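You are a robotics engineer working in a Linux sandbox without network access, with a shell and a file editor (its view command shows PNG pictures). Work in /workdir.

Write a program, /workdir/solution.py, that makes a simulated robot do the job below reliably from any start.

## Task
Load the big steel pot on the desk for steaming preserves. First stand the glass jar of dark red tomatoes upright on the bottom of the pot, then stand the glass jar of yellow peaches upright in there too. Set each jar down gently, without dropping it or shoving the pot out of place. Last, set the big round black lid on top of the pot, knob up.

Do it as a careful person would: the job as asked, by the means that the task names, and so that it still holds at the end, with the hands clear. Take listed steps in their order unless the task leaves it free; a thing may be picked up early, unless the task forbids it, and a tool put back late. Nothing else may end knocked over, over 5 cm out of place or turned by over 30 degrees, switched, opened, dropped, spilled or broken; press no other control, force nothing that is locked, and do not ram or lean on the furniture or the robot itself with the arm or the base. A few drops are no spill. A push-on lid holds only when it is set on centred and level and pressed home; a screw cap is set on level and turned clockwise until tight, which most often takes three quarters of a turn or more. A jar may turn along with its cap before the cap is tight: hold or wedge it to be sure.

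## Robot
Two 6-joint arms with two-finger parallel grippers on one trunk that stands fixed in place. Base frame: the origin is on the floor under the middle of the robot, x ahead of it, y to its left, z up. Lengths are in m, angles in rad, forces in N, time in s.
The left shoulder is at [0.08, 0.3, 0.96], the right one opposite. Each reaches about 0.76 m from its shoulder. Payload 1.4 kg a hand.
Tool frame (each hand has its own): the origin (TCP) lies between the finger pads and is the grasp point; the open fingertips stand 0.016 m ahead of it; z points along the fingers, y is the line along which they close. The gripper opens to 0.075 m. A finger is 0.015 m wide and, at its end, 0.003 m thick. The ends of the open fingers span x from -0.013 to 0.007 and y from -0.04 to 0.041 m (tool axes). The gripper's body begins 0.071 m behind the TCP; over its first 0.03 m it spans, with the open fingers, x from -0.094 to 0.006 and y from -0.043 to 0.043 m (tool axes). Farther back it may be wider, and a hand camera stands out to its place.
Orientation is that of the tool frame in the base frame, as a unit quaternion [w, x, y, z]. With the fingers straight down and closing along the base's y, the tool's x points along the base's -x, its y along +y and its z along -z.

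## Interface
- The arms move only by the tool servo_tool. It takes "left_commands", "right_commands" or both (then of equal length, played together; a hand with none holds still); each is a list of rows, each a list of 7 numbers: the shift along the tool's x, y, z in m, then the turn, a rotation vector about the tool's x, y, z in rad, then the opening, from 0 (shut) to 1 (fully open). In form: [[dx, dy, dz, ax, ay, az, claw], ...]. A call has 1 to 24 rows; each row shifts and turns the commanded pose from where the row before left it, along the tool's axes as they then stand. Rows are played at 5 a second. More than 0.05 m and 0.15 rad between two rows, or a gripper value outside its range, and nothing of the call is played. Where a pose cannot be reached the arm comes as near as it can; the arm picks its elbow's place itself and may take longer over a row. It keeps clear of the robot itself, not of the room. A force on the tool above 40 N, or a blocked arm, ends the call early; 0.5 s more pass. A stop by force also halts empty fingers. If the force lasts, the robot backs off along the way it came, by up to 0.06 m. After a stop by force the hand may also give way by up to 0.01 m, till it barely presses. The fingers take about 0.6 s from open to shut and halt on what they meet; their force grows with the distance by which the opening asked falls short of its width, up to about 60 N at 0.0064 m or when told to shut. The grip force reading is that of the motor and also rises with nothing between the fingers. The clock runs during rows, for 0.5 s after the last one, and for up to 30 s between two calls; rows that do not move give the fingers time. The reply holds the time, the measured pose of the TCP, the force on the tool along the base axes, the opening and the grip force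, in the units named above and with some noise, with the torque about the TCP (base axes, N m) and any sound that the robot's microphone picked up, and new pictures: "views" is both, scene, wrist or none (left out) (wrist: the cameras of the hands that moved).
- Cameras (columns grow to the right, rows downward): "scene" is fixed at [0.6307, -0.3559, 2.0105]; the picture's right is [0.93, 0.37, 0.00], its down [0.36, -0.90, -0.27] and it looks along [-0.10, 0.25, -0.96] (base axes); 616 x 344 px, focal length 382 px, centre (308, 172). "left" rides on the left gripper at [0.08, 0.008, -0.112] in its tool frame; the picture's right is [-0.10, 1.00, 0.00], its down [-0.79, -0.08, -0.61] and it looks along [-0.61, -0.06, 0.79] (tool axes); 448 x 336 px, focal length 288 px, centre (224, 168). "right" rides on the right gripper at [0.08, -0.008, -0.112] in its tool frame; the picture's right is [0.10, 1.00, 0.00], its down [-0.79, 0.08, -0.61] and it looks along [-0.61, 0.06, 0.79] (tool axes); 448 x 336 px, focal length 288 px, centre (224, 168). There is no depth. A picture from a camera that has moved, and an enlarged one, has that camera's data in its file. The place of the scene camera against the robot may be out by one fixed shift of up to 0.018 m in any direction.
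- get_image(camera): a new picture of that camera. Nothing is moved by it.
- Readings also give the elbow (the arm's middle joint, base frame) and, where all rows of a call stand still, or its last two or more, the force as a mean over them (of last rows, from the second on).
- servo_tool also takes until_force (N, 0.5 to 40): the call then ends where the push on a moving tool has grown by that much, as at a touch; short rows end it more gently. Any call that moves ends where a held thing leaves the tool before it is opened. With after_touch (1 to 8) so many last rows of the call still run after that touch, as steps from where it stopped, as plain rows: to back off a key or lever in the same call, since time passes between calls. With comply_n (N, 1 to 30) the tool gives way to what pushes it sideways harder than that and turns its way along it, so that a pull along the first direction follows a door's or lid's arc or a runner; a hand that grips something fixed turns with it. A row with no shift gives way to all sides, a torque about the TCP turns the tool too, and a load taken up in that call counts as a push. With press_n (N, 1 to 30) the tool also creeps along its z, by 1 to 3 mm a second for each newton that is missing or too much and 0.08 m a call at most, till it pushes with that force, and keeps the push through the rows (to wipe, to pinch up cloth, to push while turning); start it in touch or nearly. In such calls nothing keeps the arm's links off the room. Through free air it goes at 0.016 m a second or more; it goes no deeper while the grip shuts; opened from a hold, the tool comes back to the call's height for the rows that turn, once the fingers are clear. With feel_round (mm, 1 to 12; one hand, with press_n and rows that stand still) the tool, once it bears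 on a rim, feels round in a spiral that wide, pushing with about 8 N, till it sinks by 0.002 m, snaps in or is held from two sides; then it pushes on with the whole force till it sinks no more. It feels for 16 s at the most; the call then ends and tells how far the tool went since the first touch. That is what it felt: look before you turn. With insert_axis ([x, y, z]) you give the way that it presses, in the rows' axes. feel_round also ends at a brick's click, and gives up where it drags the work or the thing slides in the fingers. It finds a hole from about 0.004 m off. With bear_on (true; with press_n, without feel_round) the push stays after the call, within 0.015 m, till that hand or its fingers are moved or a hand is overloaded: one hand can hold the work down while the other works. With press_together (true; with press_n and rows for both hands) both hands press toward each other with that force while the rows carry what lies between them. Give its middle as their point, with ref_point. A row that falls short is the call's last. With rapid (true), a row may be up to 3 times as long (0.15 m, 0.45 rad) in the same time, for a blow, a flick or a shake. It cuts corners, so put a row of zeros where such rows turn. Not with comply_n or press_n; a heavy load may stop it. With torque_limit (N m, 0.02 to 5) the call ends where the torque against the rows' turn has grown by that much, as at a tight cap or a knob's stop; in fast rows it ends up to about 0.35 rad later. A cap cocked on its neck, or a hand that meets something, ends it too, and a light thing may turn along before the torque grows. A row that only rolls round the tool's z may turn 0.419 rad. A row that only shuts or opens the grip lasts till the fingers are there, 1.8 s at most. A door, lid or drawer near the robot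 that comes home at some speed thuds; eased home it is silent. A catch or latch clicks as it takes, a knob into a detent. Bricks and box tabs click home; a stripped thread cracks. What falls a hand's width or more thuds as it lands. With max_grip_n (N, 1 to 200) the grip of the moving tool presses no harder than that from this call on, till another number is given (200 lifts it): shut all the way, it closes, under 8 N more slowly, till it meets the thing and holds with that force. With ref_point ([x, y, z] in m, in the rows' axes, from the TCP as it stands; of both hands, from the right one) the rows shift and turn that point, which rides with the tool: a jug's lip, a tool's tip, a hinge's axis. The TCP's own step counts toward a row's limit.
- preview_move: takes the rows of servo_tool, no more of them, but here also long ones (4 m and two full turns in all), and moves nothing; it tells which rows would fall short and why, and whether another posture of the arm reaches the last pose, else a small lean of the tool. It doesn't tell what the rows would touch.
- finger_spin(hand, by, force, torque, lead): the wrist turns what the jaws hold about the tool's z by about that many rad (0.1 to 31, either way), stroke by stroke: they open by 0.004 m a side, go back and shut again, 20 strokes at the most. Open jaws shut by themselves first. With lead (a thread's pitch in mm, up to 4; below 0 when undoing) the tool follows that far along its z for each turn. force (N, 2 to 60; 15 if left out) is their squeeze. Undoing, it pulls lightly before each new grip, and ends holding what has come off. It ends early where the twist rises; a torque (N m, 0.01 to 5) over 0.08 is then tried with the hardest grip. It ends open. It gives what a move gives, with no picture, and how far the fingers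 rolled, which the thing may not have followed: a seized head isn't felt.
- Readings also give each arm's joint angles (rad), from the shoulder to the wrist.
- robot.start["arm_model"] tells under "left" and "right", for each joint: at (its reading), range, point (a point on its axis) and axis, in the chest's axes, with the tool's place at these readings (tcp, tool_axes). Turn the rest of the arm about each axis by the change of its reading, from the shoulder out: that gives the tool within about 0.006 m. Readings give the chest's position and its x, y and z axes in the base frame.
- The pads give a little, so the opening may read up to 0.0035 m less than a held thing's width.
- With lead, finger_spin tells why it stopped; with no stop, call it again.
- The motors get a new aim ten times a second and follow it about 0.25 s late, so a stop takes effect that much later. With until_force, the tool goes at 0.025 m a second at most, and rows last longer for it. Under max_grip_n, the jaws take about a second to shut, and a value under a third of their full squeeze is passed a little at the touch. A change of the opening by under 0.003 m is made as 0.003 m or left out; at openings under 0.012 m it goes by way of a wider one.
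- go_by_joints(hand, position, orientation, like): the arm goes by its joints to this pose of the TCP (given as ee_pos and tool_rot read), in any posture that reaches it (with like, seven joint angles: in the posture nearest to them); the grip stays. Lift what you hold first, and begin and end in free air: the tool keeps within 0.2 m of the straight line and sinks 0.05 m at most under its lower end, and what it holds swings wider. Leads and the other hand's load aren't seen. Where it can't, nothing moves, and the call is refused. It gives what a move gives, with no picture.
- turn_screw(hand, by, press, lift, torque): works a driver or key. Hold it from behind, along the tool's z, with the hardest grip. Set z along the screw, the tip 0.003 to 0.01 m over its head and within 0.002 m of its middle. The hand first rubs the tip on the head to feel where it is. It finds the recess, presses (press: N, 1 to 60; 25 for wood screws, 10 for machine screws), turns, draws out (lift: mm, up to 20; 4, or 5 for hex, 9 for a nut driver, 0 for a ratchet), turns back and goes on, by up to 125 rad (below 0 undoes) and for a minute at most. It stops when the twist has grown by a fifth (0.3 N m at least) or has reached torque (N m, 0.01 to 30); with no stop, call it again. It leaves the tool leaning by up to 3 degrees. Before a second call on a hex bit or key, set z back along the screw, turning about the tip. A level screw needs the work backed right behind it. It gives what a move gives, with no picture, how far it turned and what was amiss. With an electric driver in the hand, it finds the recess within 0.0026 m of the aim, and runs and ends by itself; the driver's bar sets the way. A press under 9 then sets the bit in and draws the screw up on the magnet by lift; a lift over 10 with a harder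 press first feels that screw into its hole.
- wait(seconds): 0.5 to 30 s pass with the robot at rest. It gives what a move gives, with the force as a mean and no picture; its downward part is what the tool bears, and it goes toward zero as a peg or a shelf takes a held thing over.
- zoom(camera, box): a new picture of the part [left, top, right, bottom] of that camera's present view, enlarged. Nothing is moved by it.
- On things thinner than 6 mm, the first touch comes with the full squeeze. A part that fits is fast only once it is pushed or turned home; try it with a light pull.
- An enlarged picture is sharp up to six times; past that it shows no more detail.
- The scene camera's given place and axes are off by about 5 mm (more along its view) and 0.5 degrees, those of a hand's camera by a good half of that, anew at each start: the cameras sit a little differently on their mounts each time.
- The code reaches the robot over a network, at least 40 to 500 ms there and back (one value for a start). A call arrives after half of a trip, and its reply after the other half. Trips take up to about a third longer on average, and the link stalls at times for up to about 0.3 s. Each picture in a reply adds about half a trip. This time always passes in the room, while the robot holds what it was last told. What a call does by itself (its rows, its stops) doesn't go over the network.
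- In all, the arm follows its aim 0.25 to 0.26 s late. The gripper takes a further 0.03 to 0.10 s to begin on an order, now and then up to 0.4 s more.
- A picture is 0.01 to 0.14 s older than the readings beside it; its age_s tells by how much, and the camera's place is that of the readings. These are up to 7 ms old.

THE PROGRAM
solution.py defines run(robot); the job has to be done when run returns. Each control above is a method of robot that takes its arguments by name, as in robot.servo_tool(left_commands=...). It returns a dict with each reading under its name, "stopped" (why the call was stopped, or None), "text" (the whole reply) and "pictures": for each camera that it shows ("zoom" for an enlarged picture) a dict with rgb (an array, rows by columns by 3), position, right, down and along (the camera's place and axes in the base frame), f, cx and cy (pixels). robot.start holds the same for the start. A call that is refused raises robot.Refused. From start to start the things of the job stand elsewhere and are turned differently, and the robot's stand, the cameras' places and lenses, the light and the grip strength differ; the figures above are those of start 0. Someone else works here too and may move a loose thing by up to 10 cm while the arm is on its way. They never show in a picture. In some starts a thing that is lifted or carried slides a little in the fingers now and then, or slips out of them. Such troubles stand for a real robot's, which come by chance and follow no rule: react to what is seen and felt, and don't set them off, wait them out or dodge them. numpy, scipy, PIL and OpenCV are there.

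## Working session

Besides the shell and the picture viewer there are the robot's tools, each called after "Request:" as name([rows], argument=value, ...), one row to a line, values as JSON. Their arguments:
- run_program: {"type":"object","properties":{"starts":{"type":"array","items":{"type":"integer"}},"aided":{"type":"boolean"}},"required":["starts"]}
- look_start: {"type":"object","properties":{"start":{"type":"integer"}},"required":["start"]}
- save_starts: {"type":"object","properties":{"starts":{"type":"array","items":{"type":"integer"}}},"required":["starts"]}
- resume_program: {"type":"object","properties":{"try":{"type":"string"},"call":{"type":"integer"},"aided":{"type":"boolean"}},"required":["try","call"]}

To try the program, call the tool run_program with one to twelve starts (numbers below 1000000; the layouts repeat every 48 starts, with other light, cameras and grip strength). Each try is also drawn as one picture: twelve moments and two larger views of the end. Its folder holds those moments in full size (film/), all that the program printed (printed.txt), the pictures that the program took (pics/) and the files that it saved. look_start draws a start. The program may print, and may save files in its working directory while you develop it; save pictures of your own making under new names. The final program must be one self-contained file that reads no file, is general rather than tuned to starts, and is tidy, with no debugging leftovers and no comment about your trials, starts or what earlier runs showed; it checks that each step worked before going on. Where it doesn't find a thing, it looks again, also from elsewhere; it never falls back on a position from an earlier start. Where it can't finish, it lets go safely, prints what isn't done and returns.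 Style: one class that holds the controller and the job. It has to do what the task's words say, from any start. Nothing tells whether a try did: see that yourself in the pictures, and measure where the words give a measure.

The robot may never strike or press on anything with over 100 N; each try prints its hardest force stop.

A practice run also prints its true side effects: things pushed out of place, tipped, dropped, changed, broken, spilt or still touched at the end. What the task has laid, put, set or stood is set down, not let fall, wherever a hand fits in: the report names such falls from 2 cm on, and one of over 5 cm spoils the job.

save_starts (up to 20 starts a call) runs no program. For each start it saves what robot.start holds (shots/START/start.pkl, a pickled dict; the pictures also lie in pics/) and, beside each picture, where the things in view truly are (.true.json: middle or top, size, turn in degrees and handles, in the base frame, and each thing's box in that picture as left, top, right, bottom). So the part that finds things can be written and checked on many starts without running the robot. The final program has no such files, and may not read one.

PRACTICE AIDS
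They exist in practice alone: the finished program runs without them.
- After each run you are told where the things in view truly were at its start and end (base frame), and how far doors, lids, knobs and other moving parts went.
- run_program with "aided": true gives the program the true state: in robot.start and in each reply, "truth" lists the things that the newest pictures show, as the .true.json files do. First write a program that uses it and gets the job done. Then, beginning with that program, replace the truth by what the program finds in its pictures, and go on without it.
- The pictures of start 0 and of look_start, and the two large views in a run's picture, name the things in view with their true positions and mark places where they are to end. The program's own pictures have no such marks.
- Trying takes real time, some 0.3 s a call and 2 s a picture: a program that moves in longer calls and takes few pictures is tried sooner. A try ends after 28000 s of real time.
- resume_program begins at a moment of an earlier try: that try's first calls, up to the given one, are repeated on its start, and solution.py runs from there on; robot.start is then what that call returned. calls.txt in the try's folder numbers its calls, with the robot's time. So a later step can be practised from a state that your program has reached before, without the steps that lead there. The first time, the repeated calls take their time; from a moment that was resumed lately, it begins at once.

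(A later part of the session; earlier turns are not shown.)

View /tmp/m.png

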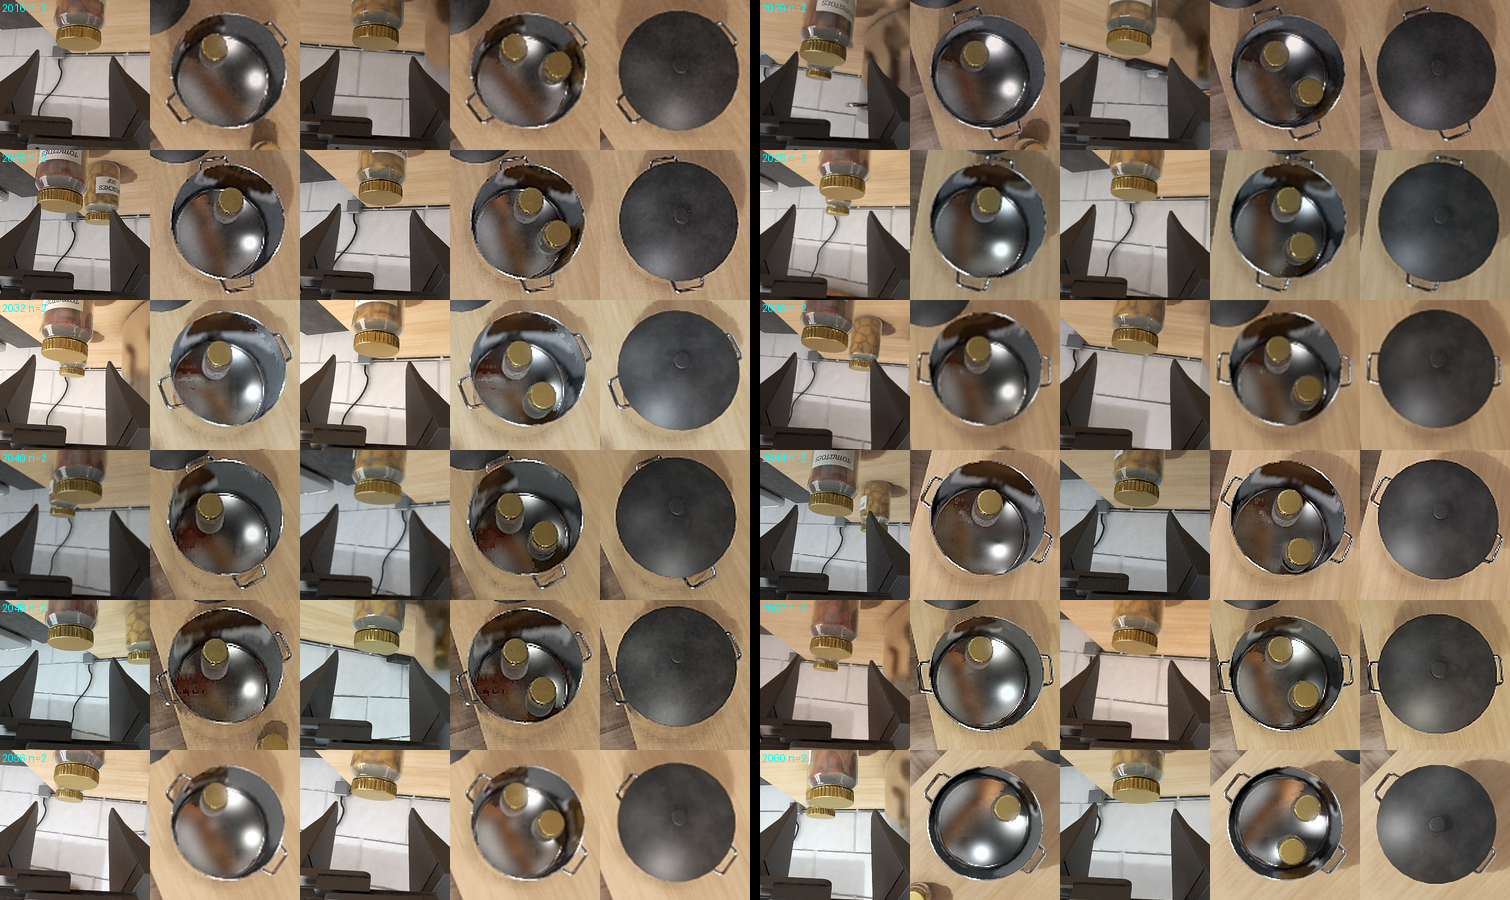

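Request:
run_program(starts=[2017,2021,2024,2029,2033,2037,2041,2045,2049,2053,2057,2061], aided=false)

```text
start 2017: the program ran to its end; ended at 202 s after 115 calls; force stops 0; side effects: none; picture: runs/025_start2017/film.png
truly, at the start (base frame, m): preserving jar middle [0.424, -0.474, 0.82], turned 96.0 degrees; stock pot top [0.58, -0.071, 0.759], turned -94.0 degrees; preserving jar middle [0.555, -0.333, 0.82], turned 36.0 degrees; stock pot lid middle [0.555, 0.309, 0.787], turned -16.0 degrees; steel stock pot middle [0.58, -0.071, 0.865], turned -94.0 degrees; paper towel roll middle [0.81, 0.475, 0.895], turned 0.0 degrees
truly, at the end (base frame, m): stock pot lid middle [0.58, -0.073, 1.007], turned -52.0 degrees; steel stock pot middle [0.58, -0.071, 0.865], turned -93.0 degrees; filament printer door middle [0.495, 0.817, 1.099], turned to 0.0 degrees (shut 0.0, open 100.0); filament spool middle [0.745, 0.574, 0.996], turned 0.0 degrees
truly, parts that move: filament printer door turns from 0 (shut) to 100 (open) degrees: 0 at the start, 0 to 0 on the way, 0 at the end
Done.

start 2021: the program ran to its end; ended at 284 s after 165 calls; force stops 0; side effects: none; picture: runs/025_start2021/film.png
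truly, at the start (base frame, m): preserving jar middle [0.568, -0.535, 0.82], turned 109.0 degrees; stock pot top [0.633, -0.17, 0.759], turned 2.0 degrees; preserving jar middle [0.68, -0.41, 0.82], turned 0.0 degrees; stock pot lid middle [0.594, 0.258, 0.787], turned -8.0 degrees; steel stock pot middle [0.633, -0.17, 0.865], turned 2.0 degrees
truly, at the end (base frame, m): stock pot lid middle [0.633, -0.172, 1.007], turned -55.0 degrees; steel stock pot middle [0.633, -0.17, 0.865], turned 2.0 degrees
truly, parts that move: filament printer door turns from 0 (shut) to 100 (open) degrees: 0 at the start, 0 to 0 on the way, 0 at the end
Trouble: the thing is not where it was seen.
Done.

start 2024: the program ran to its end; ended at 212 s after 126 calls; force stops 0; side effects: none; picture: runs/025_start2024/film.png
truly, at the start (base frame, m): preserving jar middle [0.483, -0.374, 0.82], turned 9.0 degrees; stock pot top [0.52, -0.089, 0.759], turned 81.0 degrees; preserving jar middle [0.61, -0.471, 0.82], turned -34.0 degrees; stock pot lid middle [0.53, 0.276, 0.787], turned -90.0 degrees; steel stock pot middle [0.52, -0.089, 0.865], turned 81.0 degrees
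truly, at the end (base frame, m): stock pot lid middle [0.522, -0.091, 1.007], turned -129.0 degrees; steel stock pot middle [0.52, -0.089, 0.865], turned 81.0 degrees
Trouble: the thing is not where it was seen.
Done.

start 2029: the program ran to its end; ended at 247 s after 126 calls; force stops 0; side effects: none; picture: runs/025_start2029/film.png
truly, at the start (base frame, m): preserving jar middle [0.445, -0.426, 0.82], turned 161.0 degrees; stock pot top [0.546, -0.14, 0.759], turned 178.0 degrees; preserving jar middle [0.568, -0.559, 0.82], turned 35.0 degrees; stock pot lid middle [0.535, 0.219, 0.787], turned 92.0 degrees; steel stock pot middle [0.546, -0.14, 0.865], turned 178.0 degrees
truly, at the end (base frame, m): stock pot lid middle [0.545, -0.141, 1.007], turned 64.0 degrees; steel stock pot middle [0.546, -0.14, 0.865], turned 178.0 degrees
truly, parts that move: filament printer door turns from 0 (shut) to 100 (open) degrees: 0 at the start, 0 to 0 on the way, 0 at the end; filament printer start button slides from 0 (shut) to 5 (open) mm: -0 at the start, -0 to -0 on the way, -0 at the end; printer job dial turns from 0 (shut) to 150 (open) degrees: 0 at the start, 0 to 0 on the way, 0 at the end
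Done.

start 2033: the program ran to its end; ended at 219 s after 130 calls; force stops 0; side effects: none; picture: runs/025_start2033/film.png
truly, at the start (base frame, m): preserving jar middle [0.505, -0.472, 0.82], turned 148.0 degrees; stock pot top [0.519, -0.138, 0.759], turned -84.0 degrees; preserving jar middle [0.627, -0.376, 0.82], turned -166.0 degrees; stock pot lid middle [0.551, 0.25, 0.787], turned 94.0 degrees; steel stock pot middle [0.519, -0.138, 0.865], turned -84.0 degrees
truly, at the end (base frame, m): stock pot lid middle [0.519, -0.14, 1.007], turned 56.0 degrees; steel stock pot middle [0.519, -0.138, 0.865], turned -84.0 degrees; filament printer door middle [0.545, 0.767, 1.099], turned to 0.0 degrees (shut 0.0, open 100.0)
truly, parts that move: filament printer door turns from 0 (shut) to 100 (open) degrees: 0 at the start, 0 to 0 on the way, 0 at the end
Trouble: the thing is not where it was seen.
Done.

start 2037: the program ran to its end; ended at 317 s after 165 calls; force stops 0; side effects: none; picture: runs/025_start2037/film.png
truly, at the start (base frame, m): preserving jar middle [0.503, -0.579, 0.82], turned 47.0 degrees; stock pot top [0.627, -0.21, 0.759], turned -177.0 degrees; preserving jar middle [0.678, -0.477, 0.82], turned -15.0 degrees; stock pot lid middle [0.615, 0.228, 0.787], turned -13.0 degrees; steel stock pot middle [0.627, -0.21, 0.865], turned -177.0 degrees
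truly, at the end (base frame, m): stock pot lid middle [0.627, -0.211, 1.007], turned -60.0 degrees; steel stock pot middle [0.627, -0.21, 0.865], turned -177.0 degrees; filament printer door middle [0.595, 0.717, 1.099], turned to 0.0 degrees (shut 0.0, open 100.0)
truly, parts that move: filament printer door turns from 0 (shut) to 100 (open) degrees: 0 at the start, 0 to 0 on the way, 0 at the end; filament printer start button slides from 0 (shut) to 5 (open) mm: -0 at the start, -0 to -0 on the way, -0 at the end
Trouble: the thing is not where it was seen.
Done.

start 2041: the program ran to its end; ended at 234 s after 118 calls; force stops 0; side effects: none; picture: runs/025_start2041/film.png
truly, at the start (base frame, m): preserving jar middle [0.48, -0.413, 0.82], turned -76.0 degrees; stock pot top [0.589, -0.091, 0.759], turned -106.0 degrees; preserving jar middle [0.62, -0.374, 0.82], turned 107.0 degrees; stock pot lid middle [0.613, 0.311, 0.787], turned -82.0 degrees; steel stock pot middle [0.589, -0.091, 0.865], turned -106.0 degrees
truly, at the end (base frame, m): stock pot lid middle [0.589, -0.094, 1.007], turned -120.0 degrees; steel stock pot middle [0.589, -0.091, 0.865], turned -106.0 degrees
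Done.

start 2045: the program ran to its end; ended at 217 s after 124 calls; force stops 0; side effects: none; picture: runs/025_start2045/film.png
truly, at the start (base frame, m): preserving jar middle [0.577, -0.399, 0.82], turned 7.0 degrees; stock pot top [0.542, -0.144, 0.759], turned -1.0 degrees; preserving jar middle [0.637, -0.537, 0.82], turned -137.0 degrees; stock pot lid middle [0.541, 0.223, 0.787], turned -179.0 degrees; steel stock pot middle [0.542, -0.144, 0.865], turned -1.0 degrees
truly, at the end (base frame, m): stock pot lid middle [0.543, -0.143, 1.007], turned 147.0 degrees; steel stock pot middle [0.542, -0.144, 0.865], turned -1.0 degrees; filament printer door middle [0.595, 0.767, 1.099], turned to 0.0 degrees (shut 0.0, open 100.0)
truly, parts that move: filament printer door turns from 0 (shut) to 100 (open) degrees: 0 at the start, 0 to 0 on the way, 0 at the end
Trouble: the thing is not where it was seen.
Done.

start 2049: the program ran to its end; ended at 220 s after 131 calls; force stops 0; side effects: none; picture: runs/025_start2049/film.png
truly, at the start (base frame, m): preserving jar middle [0.522, -0.385, 0.82], turned 111.0 degrees; stock pot top [0.572, -0.07, 0.759], turned 78.0 degrees; preserving jar middle [0.56, -0.515, 0.82], turned 84.0 degrees; stock pot lid middle [0.611, 0.297, 0.787], turned -96.0 degrees; steel stock pot middle [0.572, -0.07, 0.865], turned 78.0 degrees
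truly, at the end (base frame, m): stock pot lid middle [0.574, -0.075, 1.007], turned -132.0 degrees; steel stock pot middle [0.572, -0.07, 0.865], turned 78.0 degrees
Trouble: the thing is no longer before the hand.
Done.

start 2053: the program ran to its end; ended at 256 s after 155 calls; force stops 0; side effects: none; picture: runs/025_start2053/film.png
truly, at the start (base frame, m): preserving jar middle [0.472, -0.439, 0.82], turned 82.0 degrees; stock pot top [0.579, -0.13, 0.759], turned -111.0 degrees; preserving jar middle [0.606, -0.484, 0.82], turned 18.0 degrees; stock pot lid middle [0.588, 0.263, 0.787], turned 103.0 degrees; steel stock pot middle [0.579, -0.13, 0.865], turned -111.0 degrees
truly, at the end (base frame, m): stock pot lid middle [0.579, -0.135, 1.007], turned 65.0 degrees; steel stock pot middle [0.579, -0.13, 0.865], turned -110.0 degrees
Trouble: the thing is not where it was seen.
Done.

start 2057: the program ran to its end; ended at 233 s after 149 calls; force stops 0; side effects: none; picture: runs/025_start2057/film.png
truly, at the start (base frame, m): preserving jar middle [0.424, -0.518, 0.82], turned -4.0 degrees; stock pot top [0.568, -0.141, 0.759], turned 62.0 degrees; preserving jar middle [0.575, -0.461, 0.82], turned 170.0 degrees; stock pot lid middle [0.564, 0.262, 0.787], turned 79.0 degrees; steel stock pot middle [0.568, -0.141, 0.865], turned 62.0 degrees; filament spool middle [0.745, 0.524, 0.996], turned 0.0 degrees; paper towel roll middle [0.81, 0.425, 0.895], turned 0.0 degrees
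truly, at the end (base frame, m): stock pot lid middle [0.569, -0.143, 1.007], turned 42.0 degrees; steel stock pot middle [0.568, -0.141, 0.865], turned 62.0 degrees; filament spool middle [0.745, 0.524, 0.996], turned 0.0 degrees
Done.

start 2061: the program ran to its end; ended at 286 s after 147 calls; force stops 0; side effects: none; picture: runs/025_start2061/film.png
truly, at the start (base frame, m): preserving jar middle [0.419, -0.407, 0.82], turned 9.0 degrees; stock pot top [0.572, -0.154, 0.759], turned 90.0 degrees; preserving jar middle [0.555, -0.43, 0.82], turned -74.0 degrees; stock pot lid middle [0.559, 0.208, 0.787], turned 10.0 degrees; steel stock pot middle [0.572, -0.154, 0.865], turned 90.0 degrees; filament spool middle [0.745, 0.474, 0.996], turned 0.0 degrees; paper towel roll middle [0.81, 0.375, 0.895], turned 0.0 degrees
truly, at the end (base frame, m): stock pot lid middle [0.575, -0.158, 1.007], turned -25.0 degrees; steel stock pot middle [0.572, -0.154, 0.865], turned 90.0 degrees; filament printer door middle [0.495, 0.717, 1.099], turned to 0.0 degrees (shut 0.0, open 100.0); filament spool middle [0.745, 0.474, 0.996], turned 0.0 degrees
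truly, parts that move: filament printer door turns from 0 (shut) to 100 (open) degrees: 0 at the start, 0 to 0 on the way, 0 at the end
Done.
```

```bash
cd /workdir && cmp main.py solution.py && python chk.py 025
```

```text
(no output)
```

View /tmp/m.png

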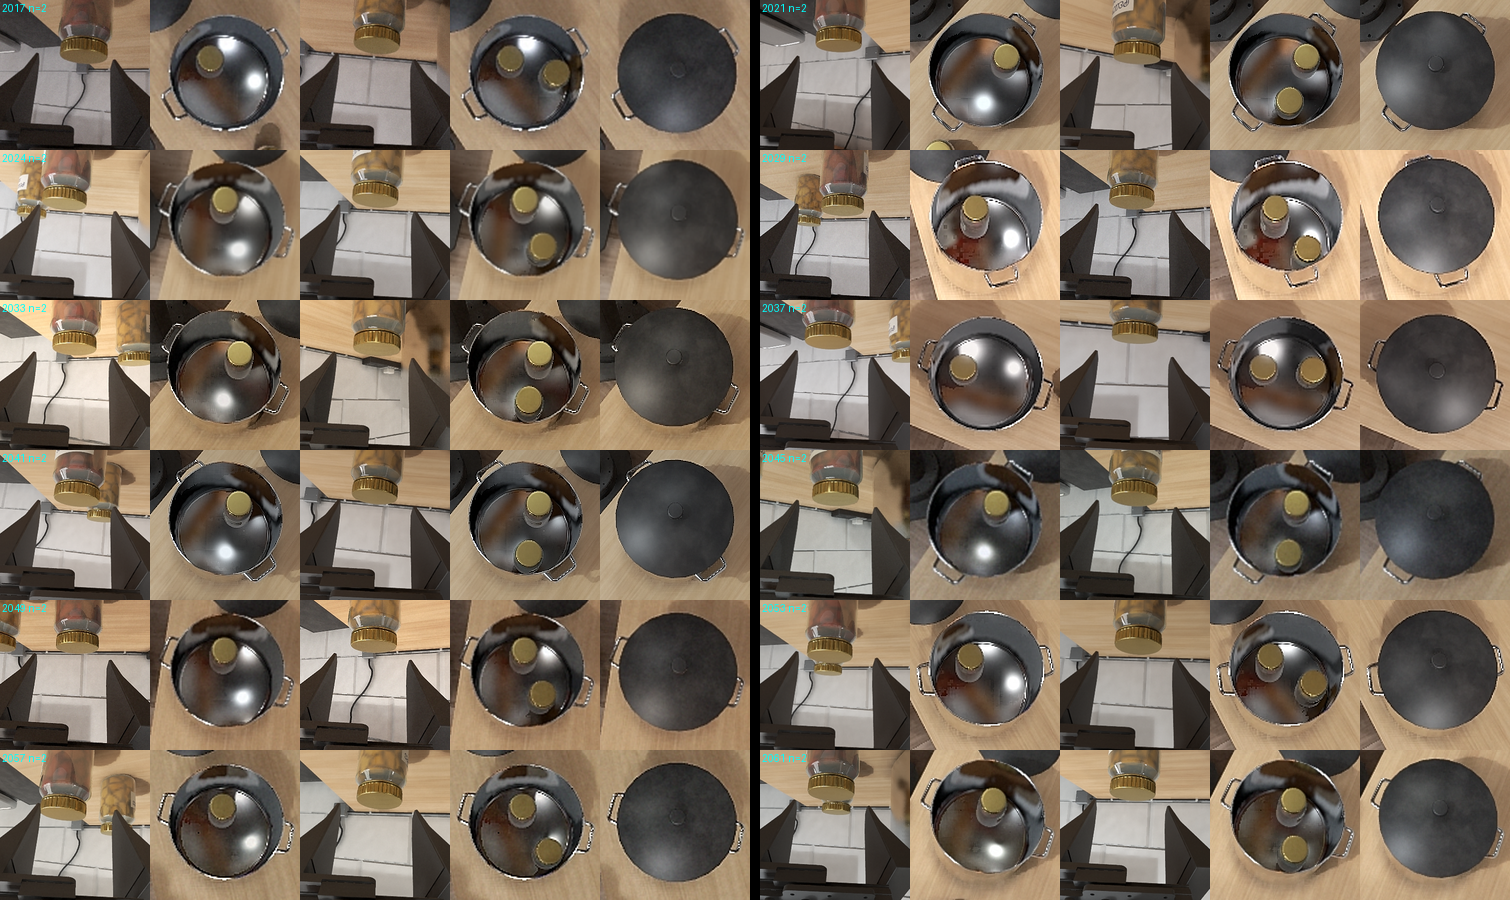

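Request:
run_program(starts=[2018,2022,2026,2030,2034,2038,2042,2046,2050,2054,2058,2062], aided=false)

```text
start 2018: the program ran to its end; ended at 244 s after 157 calls; force stops 0; side effects: none; picture: runs/026_start2018/film.png
truly, at the start (base frame, m): preserving jar middle [0.506, -0.408, 0.82], turned 146.0 degrees; stock pot top [0.608, -0.138, 0.759], turned -102.0 degrees; preserving jar middle [0.62, -0.427, 0.82], turned -89.0 degrees; stock pot lid middle [0.596, 0.276, 0.787], turned -89.0 degrees; steel stock pot middle [0.608, -0.138, 0.865], turned -102.0 degrees
truly, at the end (base frame, m): stock pot lid middle [0.609, -0.138, 1.007], turned -130.0 degrees; steel stock pot middle [0.608, -0.138, 0.865], turned -102.0 degrees
Done.

start 2022: the program ran to its end; ended at 225 s after 128 calls; force stops 0; side effects: none; picture: runs/026_start2022/film.png
truly, at the start (base frame, m): preserving jar middle [0.408, -0.536, 0.82], turned -159.0 degrees; stock pot top [0.529, -0.163, 0.759], turned 107.0 degrees; preserving jar middle [0.57, -0.449, 0.82], turned -83.0 degrees; stock pot lid middle [0.562, 0.27, 0.787], turned -84.0 degrees; steel stock pot middle [0.529, -0.163, 0.865], turned 107.0 degrees; filament spool middle [0.745, 0.524, 0.996], turned 0.0 degrees; paper towel roll middle [0.81, 0.425, 0.895], turned 0.0 degrees
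truly, at the end (base frame, m): stock pot lid middle [0.527, -0.158, 1.007], turned -128.0 degrees; steel stock pot middle [0.529, -0.163, 0.865], turned 107.0 degrees; filament spool middle [0.745, 0.524, 0.996], turned 0.0 degrees
Trouble: the thing is not where it was seen.
Done.

start 2026: the program ran to its end; ended at 247 s after 155 calls; force stops 0; side effects: none; picture: runs/026_start2026/film.png
truly, at the start (base frame, m): preserving jar middle [0.41, -0.459, 0.82], turned -101.0 degrees; stock pot top [0.608, -0.135, 0.759], turned -73.0 degrees; preserving jar middle [0.614, -0.476, 0.82], turned -84.0 degrees; stock pot lid middle [0.628, 0.291, 0.787], turned -89.0 degrees; steel stock pot middle [0.608, -0.135, 0.865], turned -73.0 degrees
truly, at the end (base frame, m): stock pot lid middle [0.609, -0.137, 1.007], turned -119.0 degrees; steel stock pot middle [0.608, -0.135, 0.865], turned -73.0 degrees
Done.

start 2030: the program ran to its end; ended at 187 s after 109 calls; force stops 0; side effects: none; picture: runs/026_start2030/film.png
truly, at the start (base frame, m): preserving jar middle [0.477, -0.397, 0.82], turned 99.0 degrees; stock pot top [0.562, -0.063, 0.759], turned -180.0 degrees; preserving jar middle [0.605, -0.352, 0.82], turned 31.0 degrees; stock pot lid middle [0.526, 0.304, 0.787], turned 10.0 degrees; steel stock pot middle [0.562, -0.063, 0.865], turned -180.0 degrees
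truly, at the end (base frame, m): stock pot lid middle [0.564, -0.064, 1.007], turned -28.0 degrees; steel stock pot middle [0.562, -0.063, 0.865], turned -180.0 degrees
Done.

start 2034: the program ran to its end; ended at 278 s after 150 calls; force stops 0; side effects: none; picture: runs/026_start2034/film.png
truly, at the start (base frame, m): preserving jar middle [0.479, -0.506, 0.82], turned -96.0 degrees; stock pot top [0.627, -0.189, 0.759], turned -95.0 degrees; preserving jar middle [0.664, -0.443, 0.82], turned -1.0 degrees; stock pot lid middle [0.575, 0.293, 0.787], turned 176.0 degrees; steel stock pot middle [0.627, -0.189, 0.865], turned -95.0 degrees
truly, at the end (base frame, m): stock pot lid middle [0.629, -0.19, 1.007], turned 123.0 degrees; steel stock pot middle [0.627, -0.189, 0.865], turned -95.0 degrees
truly, parts that move: filament printer door turns from 0 (shut) to 100 (open) degrees: 0 at the start, 0 to 0 on the way, 0 at the end
Done.

start 2038: the program ran to its end; ended at 260 s after 152 calls; force stops 0; side effects: none; picture: runs/026_start2038/film.png
truly, at the start (base frame, m): preserving jar middle [0.486, -0.385, 0.82], turned 108.0 degrees; stock pot top [0.619, -0.111, 0.759], turned -97.0 degrees; preserving jar middle [0.653, -0.419, 0.82], turned -133.0 degrees; stock pot lid middle [0.654, 0.284, 0.787], turned -89.0 degrees; steel stock pot middle [0.619, -0.111, 0.865], turned -97.0 degrees
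truly, at the end (base frame, m): stock pot lid middle [0.622, -0.113, 1.007], turned -107.0 degrees; steel stock pot middle [0.619, -0.111, 0.865], turned -97.0 degrees
Done.

start 2042: the program ran to its end; ended at 246 s after 122 calls; force stops 0; side effects: none; picture: runs/026_start2042/film.png
truly, at the start (base frame, m): preserving jar middle [0.509, -0.481, 0.82], turned -78.0 degrees; stock pot top [0.496, -0.148, 0.759], turned -83.0 degrees; preserving jar middle [0.563, -0.376, 0.82], turned -88.0 degrees; stock pot lid middle [0.547, 0.287, 0.787], turned -5.0 degrees; steel stock pot middle [0.496, -0.148, 0.865], turned -83.0 degrees; filament spool middle [0.745, 0.524, 0.996], turned 0.0 degrees; paper towel roll middle [0.81, 0.425, 0.895], turned 0.0 degrees
truly, at the end (base frame, m): stock pot lid middle [0.495, -0.147, 1.007], turned -51.0 degrees; steel stock pot middle [0.496, -0.148, 0.865], turned -83.0 degrees; filament spool middle [0.745, 0.524, 0.996], turned 0.0 degrees
Trouble: the thing is not where it was seen.
Done.

start 2046: the program ran to its end; ended at 216 s after 118 calls; force stops 0; side effects: none; picture: runs/026_start2046/film.png
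truly, at the start (base frame, m): preserving jar middle [0.511, -0.527, 0.82], turned -88.0 degrees; stock pot top [0.541, -0.147, 0.759], turned 97.0 degrees; preserving jar middle [0.572, -0.394, 0.82], turned 40.0 degrees; stock pot lid middle [0.49, 0.233, 0.787], turned -92.0 degrees; steel stock pot middle [0.541, -0.147, 0.865], turned 97.0 degrees; filament spool middle [0.745, 0.524, 0.996], turned 0.0 degrees; paper towel roll middle [0.81, 0.425, 0.895], turned 0.0 degrees
truly, at the end (base frame, m): stock pot lid middle [0.543, -0.149, 1.007], turned -125.0 degrees; steel stock pot middle [0.541, -0.147, 0.865], turned 97.0 degrees; filament spool middle [0.745, 0.524, 0.996], turned 0.0 degrees
truly, parts that move: filament printer start button slides from 0 (shut) to 5 (open) mm: -0 at the start, -0 to -0 on the way, -0 at the end
Done.

start 2050: the program ran to its end; ended at 260 s after 159 calls; force stops 0; side effects: none; picture: runs/026_start2050/film.png
truly, at the start (base frame, m): preserving jar middle [0.463, -0.398, 0.82], turned -9.0 degrees; stock pot top [0.614, -0.147, 0.759], turned -93.0 degrees; preserving jar middle [0.659, -0.417, 0.82], turned 18.0 degrees; stock pot lid middle [0.592, 0.235, 0.787], turned -5.0 degrees; steel stock pot middle [0.614, -0.147, 0.865], turned -93.0 degrees
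truly, at the end (base frame, m): stock pot lid middle [0.615, -0.148, 1.007], turned -42.0 degrees; steel stock pot middle [0.614, -0.147, 0.865], turned -93.0 degrees
Trouble: the thing is no longer before the hand.
Done.

start 2054: the program ran to its end; ended at 198 s after 119 calls; force stops 0; side effects: none; picture: runs/026_start2054/film.png
truly, at the start (base frame, m): preserving jar middle [0.439, -0.524, 0.82], turned 161.0 degrees; stock pot top [0.493, -0.187, 0.759], turned 4.0 degrees; preserving jar middle [0.587, -0.444, 0.82], turned -4.0 degrees; stock pot lid middle [0.628, 0.249, 0.787], turned 178.0 degrees; steel stock pot middle [0.493, -0.187, 0.865], turned 4.0 degrees; filament spool middle [0.795, 0.474, 0.996], turned 0.0 degrees
truly, at the end (base frame, m): stock pot lid middle [0.493, -0.187, 1.007], turned 134.0 degrees; steel stock pot middle [0.493, -0.187, 0.865], turned 3.0 degrees
Done.

start 2058: the program ran to its end; ended at 201 s after 123 calls; force stops 0; side effects: none; picture: runs/026_start2058/film.png
truly, at the start (base frame, m): preserving jar middle [0.474, -0.384, 0.82], turned 51.0 degrees; stock pot top [0.574, -0.151, 0.759], turned -91.0 degrees; preserving jar middle [0.613, -0.428, 0.82], turned -13.0 degrees; stock pot lid middle [0.503, 0.248, 0.787], turned 174.0 degrees; steel stock pot middle [0.574, -0.151, 0.865], turned -91.0 degrees
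truly, at the end (base frame, m): stock pot lid middle [0.575, -0.153, 1.007], turned 140.0 degrees; steel stock pot middle [0.574, -0.151, 0.865], turned -91.0 degrees
truly, parts that move: filament printer door turns from 0 (shut) to 100 (open) degrees: 0 at the start, 0 to 0 on the way, 0 at the end
Done.

start 2062: the program ran to its end; ended at 270 s after 151 calls; force stops 0; side effects: none; picture: runs/026_start2062/film.png
truly, at the start (base frame, m): preserving jar middle [0.456, -0.541, 0.82], turned 128.0 degrees; stock pot top [0.588, -0.151, 0.759], turned -1.0 degrees; preserving jar middle [0.601, -0.398, 0.82], turned 0.0 degrees; stock pot lid middle [0.582, 0.283, 0.787], turned -102.0 degrees; steel stock pot middle [0.588, -0.151, 0.865], turned -1.0 degrees
truly, at the end (base frame, m): stock pot lid middle [0.593, -0.152, 1.007], turned -143.0 degrees; steel stock pot middle [0.588, -0.151, 0.865], turned -1.0 degrees
Done.
```

Request:
run_program(starts=[2019,2023,2027,2031,2035,2039,2043,2047,2051,2055,2059,2063], aided=false)

```text
start 2019: the program ran to its end; ended at 433 s after 268 calls; force stops 0; side effects: none; picture: runs/027_start2019/film.png
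truly, at the start (base frame, m): preserving jar middle [0.489, -0.485, 0.82], turned -152.0 degrees; stock pot top [0.664, -0.113, 0.759], turned -91.0 degrees; preserving jar middle [0.657, -0.475, 0.82], turned -173.0 degrees; stock pot lid middle [0.649, 0.259, 0.787], turned -100.0 degrees; steel stock pot middle [0.664, -0.113, 0.865], turned -91.0 degrees
truly, at the end (base frame, m): stock pot lid middle [0.67, -0.108, 1.007], turned -175.0 degrees; steel stock pot middle [0.664, -0.113, 0.865], turned -91.0 degrees
truly, parts that move: filament printer door turns from 0 (shut) to 100 (open) degrees: 0 at the start, 0 to 0 on the way, 0 at the end
Trouble: there is no room for the hand in the pot.
Trouble: the pot is nowhere to be seen.
Trouble: the pot is nowhere to be seen.
Done.

start 2023: the program ran to its end; ended at 284 s after 146 calls; force stops 0; side effects: none; picture: runs/027_start2023/film.png
truly, at the start (base frame, m): preserving jar middle [0.525, -0.496, 0.82], turned 3.0 degrees; stock pot top [0.675, -0.219, 0.759], turned -94.0 degrees; preserving jar middle [0.669, -0.496, 0.82], turned -81.0 degrees; stock pot lid middle [0.54, 0.211, 0.787], turned -95.0 degrees; steel stock pot middle [0.675, -0.219, 0.865], turned -94.0 degrees
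truly, at the end (base frame, m): stock pot lid middle [0.678, -0.22, 1.007], turned -147.0 degrees; steel stock pot middle [0.675, -0.219, 0.865], turned -94.0 degrees; filament printer door middle [0.595, 0.717, 1.099], turned to 0.0 degrees (shut 0.0, open 100.0)
truly, parts that move: filament printer door turns from 0 (shut) to 100 (open) degrees: 0 at the start, 0 to 0 on the way, 0 at the end; filament printer start button slides from 0 (shut) to 5 (open) mm: -0 at the start, -0 to -0 on the way, -0 at the end
Done.

start 2027: the program ran to its end; ended at 267 s after 171 calls; force stops 0; side effects: none; picture: runs/027_start2027/film.png
truly, at the start (base frame, m): preserving jar middle [0.426, -0.396, 0.82], turned -4.0 degrees; stock pot top [0.504, -0.125, 0.759], turned 102.0 degrees; preserving jar middle [0.536, -0.5, 0.82], turned 24.0 degrees; stock pot lid middle [0.507, 0.278, 0.787], turned -89.0 degrees; steel stock pot middle [0.504, -0.125, 0.865], turned 102.0 degrees; paper towel roll middle [0.81, 0.475, 0.895], turned 0.0 degrees
truly, at the end (base frame, m): stock pot lid middle [0.505, -0.127, 1.007], turned -136.0 degrees; steel stock pot middle [0.504, -0.125, 0.865], turned 102.0 degrees; filament printer door middle [0.495, 0.817, 1.099], turned to 0.0 degrees (shut 0.0, open 100.0); filament spool middle [0.745, 0.574, 0.996], turned 0.0 degrees
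truly, parts that move: filament printer door turns from 0 (shut) to 100 (open) degrees: 0 at the start, 0 to 0 on the way, 0 at the end
Trouble: the thing is not where it was seen.
Done.

start 2031: the program ran to its end; ended at 223 s after 125 calls; force stops 0; side effects: none; picture: runs/027_start2031/film.png
truly, at the start (base frame, m): preserving jar middle [0.444, -0.453, 0.82], turned -2.0 degrees; stock pot top [0.622, -0.199, 0.759], turned -7.0 degrees; preserving jar middle [0.578, -0.509, 0.82], turned -8.0 degrees; stock pot lid middle [0.529, 0.186, 0.787], turned -173.0 degrees; steel stock pot middle [0.622, -0.199, 0.865], turned -7.0 degrees; filament spool middle [0.795, 0.474, 0.996], turned 0.0 degrees
truly, at the end (base frame, m): stock pot lid middle [0.622, -0.202, 1.007], turned 149.0 degrees; steel stock pot middle [0.622, -0.199, 0.865], turned -7.0 degrees
truly, parts that move: filament printer door turns from 0 (shut) to 100 (open) degrees: 0 at the start, 0 to 0 on the way, 0 at the end; filament printer start button slides from 0 (shut) to 5 (open) mm: -0 at the start, -0 to -0 on the way, -0 at the end; printer job dial turns from 0 (shut) to 150 (open) degrees: 0 at the start, 0 to 0 on the way, 0 at the end
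Done.

start 2035: the program ran to its end; ended at 211 s after 122 calls; force stops 0; side effects: none; picture: runs/027_start2035/film.png
truly, at the start (base frame, m): preserving jar middle [0.433, -0.455, 0.82], turned 81.0 degrees; stock pot top [0.467, -0.13, 0.759], turned -81.0 degrees; preserving jar middle [0.556, -0.381, 0.82], turned -36.0 degrees; stock pot lid middle [0.56, 0.283, 0.787], turned 101.0 degrees; steel stock pot middle [0.467, -0.13, 0.865], turned -81.0 degrees; filament spool middle [0.745, 0.524, 0.996], turned 0.0 degrees; paper towel roll middle [0.81, 0.425, 0.895], turned 0.0 degrees
truly, at the end (base frame, m): stock pot lid middle [0.466, -0.132, 1.007], turned 55.0 degrees; steel stock pot middle [0.467, -0.13, 0.865], turned -81.0 degrees; filament spool middle [0.745, 0.524, 0.996], turned 0.0 degrees
Done.

start 2039: the program ran to its end; ended at 320 s after 176 calls; force stops 0; side effects: none; picture: runs/027_start2039/film.png
truly, at the start (base frame, m): preserving jar middle [0.543, -0.445, 0.82], turned 151.0 degrees; stock pot top [0.576, -0.193, 0.759], turned -98.0 degrees; preserving jar middle [0.662, -0.494, 0.82], turned 105.0 degrees; stock pot lid middle [0.628, 0.186, 0.787], turned -86.0 degrees; steel stock pot middle [0.576, -0.193, 0.865], turned -98.0 degrees
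truly, at the end (base frame, m): stock pot lid middle [0.576, -0.197, 1.007], turned -126.0 degrees; steel stock pot middle [0.576, -0.193, 0.865], turned -98.0 degrees
Trouble: the thing is not where it was seen.
Trouble: the thing is not where it was seen.
Done.

start 2043: the program ran to its end; ended at 250 s after 159 calls; force stops 0; side effects: none; picture: runs/027_start2043/film.png
truly, at the start (base frame, m): preserving jar middle [0.477, -0.391, 0.82], turned -91.0 degrees; stock pot top [0.643, -0.124, 0.759], turned 79.0 degrees; preserving jar middle [0.679, -0.524, 0.82], turned 68.0 degrees; stock pot lid middle [0.548, 0.255, 0.787], turned -100.0 degrees; steel stock pot middle [0.643, -0.124, 0.865], turned 79.0 degrees
truly, at the end (base frame, m): stock pot lid middle [0.646, -0.126, 1.007], turned -136.0 degrees; steel stock pot middle [0.643, -0.124, 0.865], turned 79.0 degrees
Done.

start 2047: the program ran to its end; ended at 254 s after 127 calls; force stops 0; side effects: none; picture: runs/027_start2047/film.png
truly, at the start (base frame, m): preserving jar middle [0.367, -0.523, 0.82], turned -97.0 degrees; stock pot top [0.532, -0.192, 0.759], turned 174.0 degrees; preserving jar middle [0.54, -0.498, 0.82], turned -116.0 degrees; stock pot lid middle [0.496, 0.242, 0.787], turned -172.0 degrees; steel stock pot middle [0.532, -0.192, 0.865], turned 174.0 degrees; paper towel roll middle [0.81, 0.425, 0.895], turned 0.0 degrees
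truly, at the end (base frame, m): stock pot lid middle [0.532, -0.195, 1.007], turned 150.0 degrees; steel stock pot middle [0.532, -0.192, 0.865], turned 174.0 degrees
truly, parts that move: filament printer door turns from 0 (shut) to 100 (open) degrees: 0 at the start, 0 to 0 on the way, 0 at the end; filament printer start button slides from 0 (shut) to 5 (open) mm: -0 at the start, -0 to -0 on the way, -0 at the end
Trouble: the thing is not where it was seen.
Done.

start 2051: the program ran to its end; ended at 257 s after 151 calls; force stops 0; side effects: none; picture: runs/027_start2051/film.png
truly, at the start (base frame, m): preserving jar middle [0.493, -0.552, 0.82], turned -76.0 degrees; stock pot top [0.54, -0.166, 0.759], turned 84.0 degrees; preserving jar middle [0.618, -0.509, 0.82], turned 9.0 degrees; stock pot lid middle [0.56, 0.239, 0.787], turned -97.0 degrees; steel stock pot middle [0.54, -0.166, 0.865], turned 84.0 degrees
truly, at the end (base frame, m): stock pot lid middle [0.543, -0.168, 1.007], turned -137.0 degrees; steel stock pot middle [0.54, -0.166, 0.865], turned 84.0 degrees; filament printer door middle [0.545, 0.767, 1.099], turned to 0.0 degrees (shut 0.0, open 100.0)
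truly, parts that move: filament printer door turns from 0 (shut) to 100 (open) degrees: 0 at the start, 0 to 0 on the way, 0 at the end
Done.

start 2055: the program ran to its end; ended at 266 s after 147 calls; force stops 0; side effects: none; picture: runs/027_start2055/film.png
truly, at the start (base frame, m): preserving jar middle [0.445, -0.39, 0.82], turned 74.0 degrees; stock pot top [0.598, -0.025, 0.759], turned 99.0 degrees; preserving jar middle [0.616, -0.313, 0.82], turned -134.0 degrees; stock pot lid middle [0.508, 0.338, 0.787], turned 88.0 degrees; steel stock pot middle [0.598, -0.025, 0.865], turned 99.0 degrees
truly, at the end (base frame, m): stock pot lid middle [0.598, -0.025, 1.007], turned 51.0 degrees; steel stock pot middle [0.598, -0.025, 0.865], turned 99.0 degrees
Done.

start 2059: the program ran to its end; ended at 252 s after 122 calls; force stops 0; side effects: none; picture: runs/027_start2059/film.png
truly, at the start (base frame, m): preserving jar middle [0.426, -0.426, 0.82], turned 29.0 degrees; stock pot top [0.525, -0.075, 0.759], turned -27.0 degrees; preserving jar middle [0.598, -0.481, 0.82], turned -92.0 degrees; stock pot lid middle [0.522, 0.33, 0.787], turned 91.0 degrees; steel stock pot middle [0.525, -0.075, 0.865], turned -27.0 degrees
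truly, at the end (base frame, m): stock pot lid middle [0.527, -0.079, 1.007], turned 49.0 degrees; steel stock pot middle [0.525, -0.075, 0.865], turned -27.0 degrees
Done.

start 2063: the program ran to its end; ended at 305 s after 153 calls; force stops 0; side effects: none; picture: runs/027_start2063/film.png
truly, at the start (base frame, m): preserving jar middle [0.493, -0.446, 0.82], turned 99.0 degrees; stock pot top [0.63, -0.146, 0.759], turned -92.0 degrees; preserving jar middle [0.601, -0.463, 0.82], turned -4.0 degrees; stock pot lid middle [0.505, 0.257, 0.787], turned -102.0 degrees; steel stock pot middle [0.63, -0.146, 0.865], turned -92.0 degrees
truly, at the end (base frame, m): stock pot lid middle [0.631, -0.148, 1.007], turned -138.0 degrees; steel stock pot middle [0.63, -0.146, 0.865], turned -92.0 degrees; filament printer door middle [0.545, 0.767, 1.099], turned to 0.0 degrees (shut 0.0, open 100.0)
truly, parts that move: filament printer door turns from 0 (shut) to 100 (open) degrees: 0 at the start, 0 to 0 on the way, 0 at the end
Done.
```

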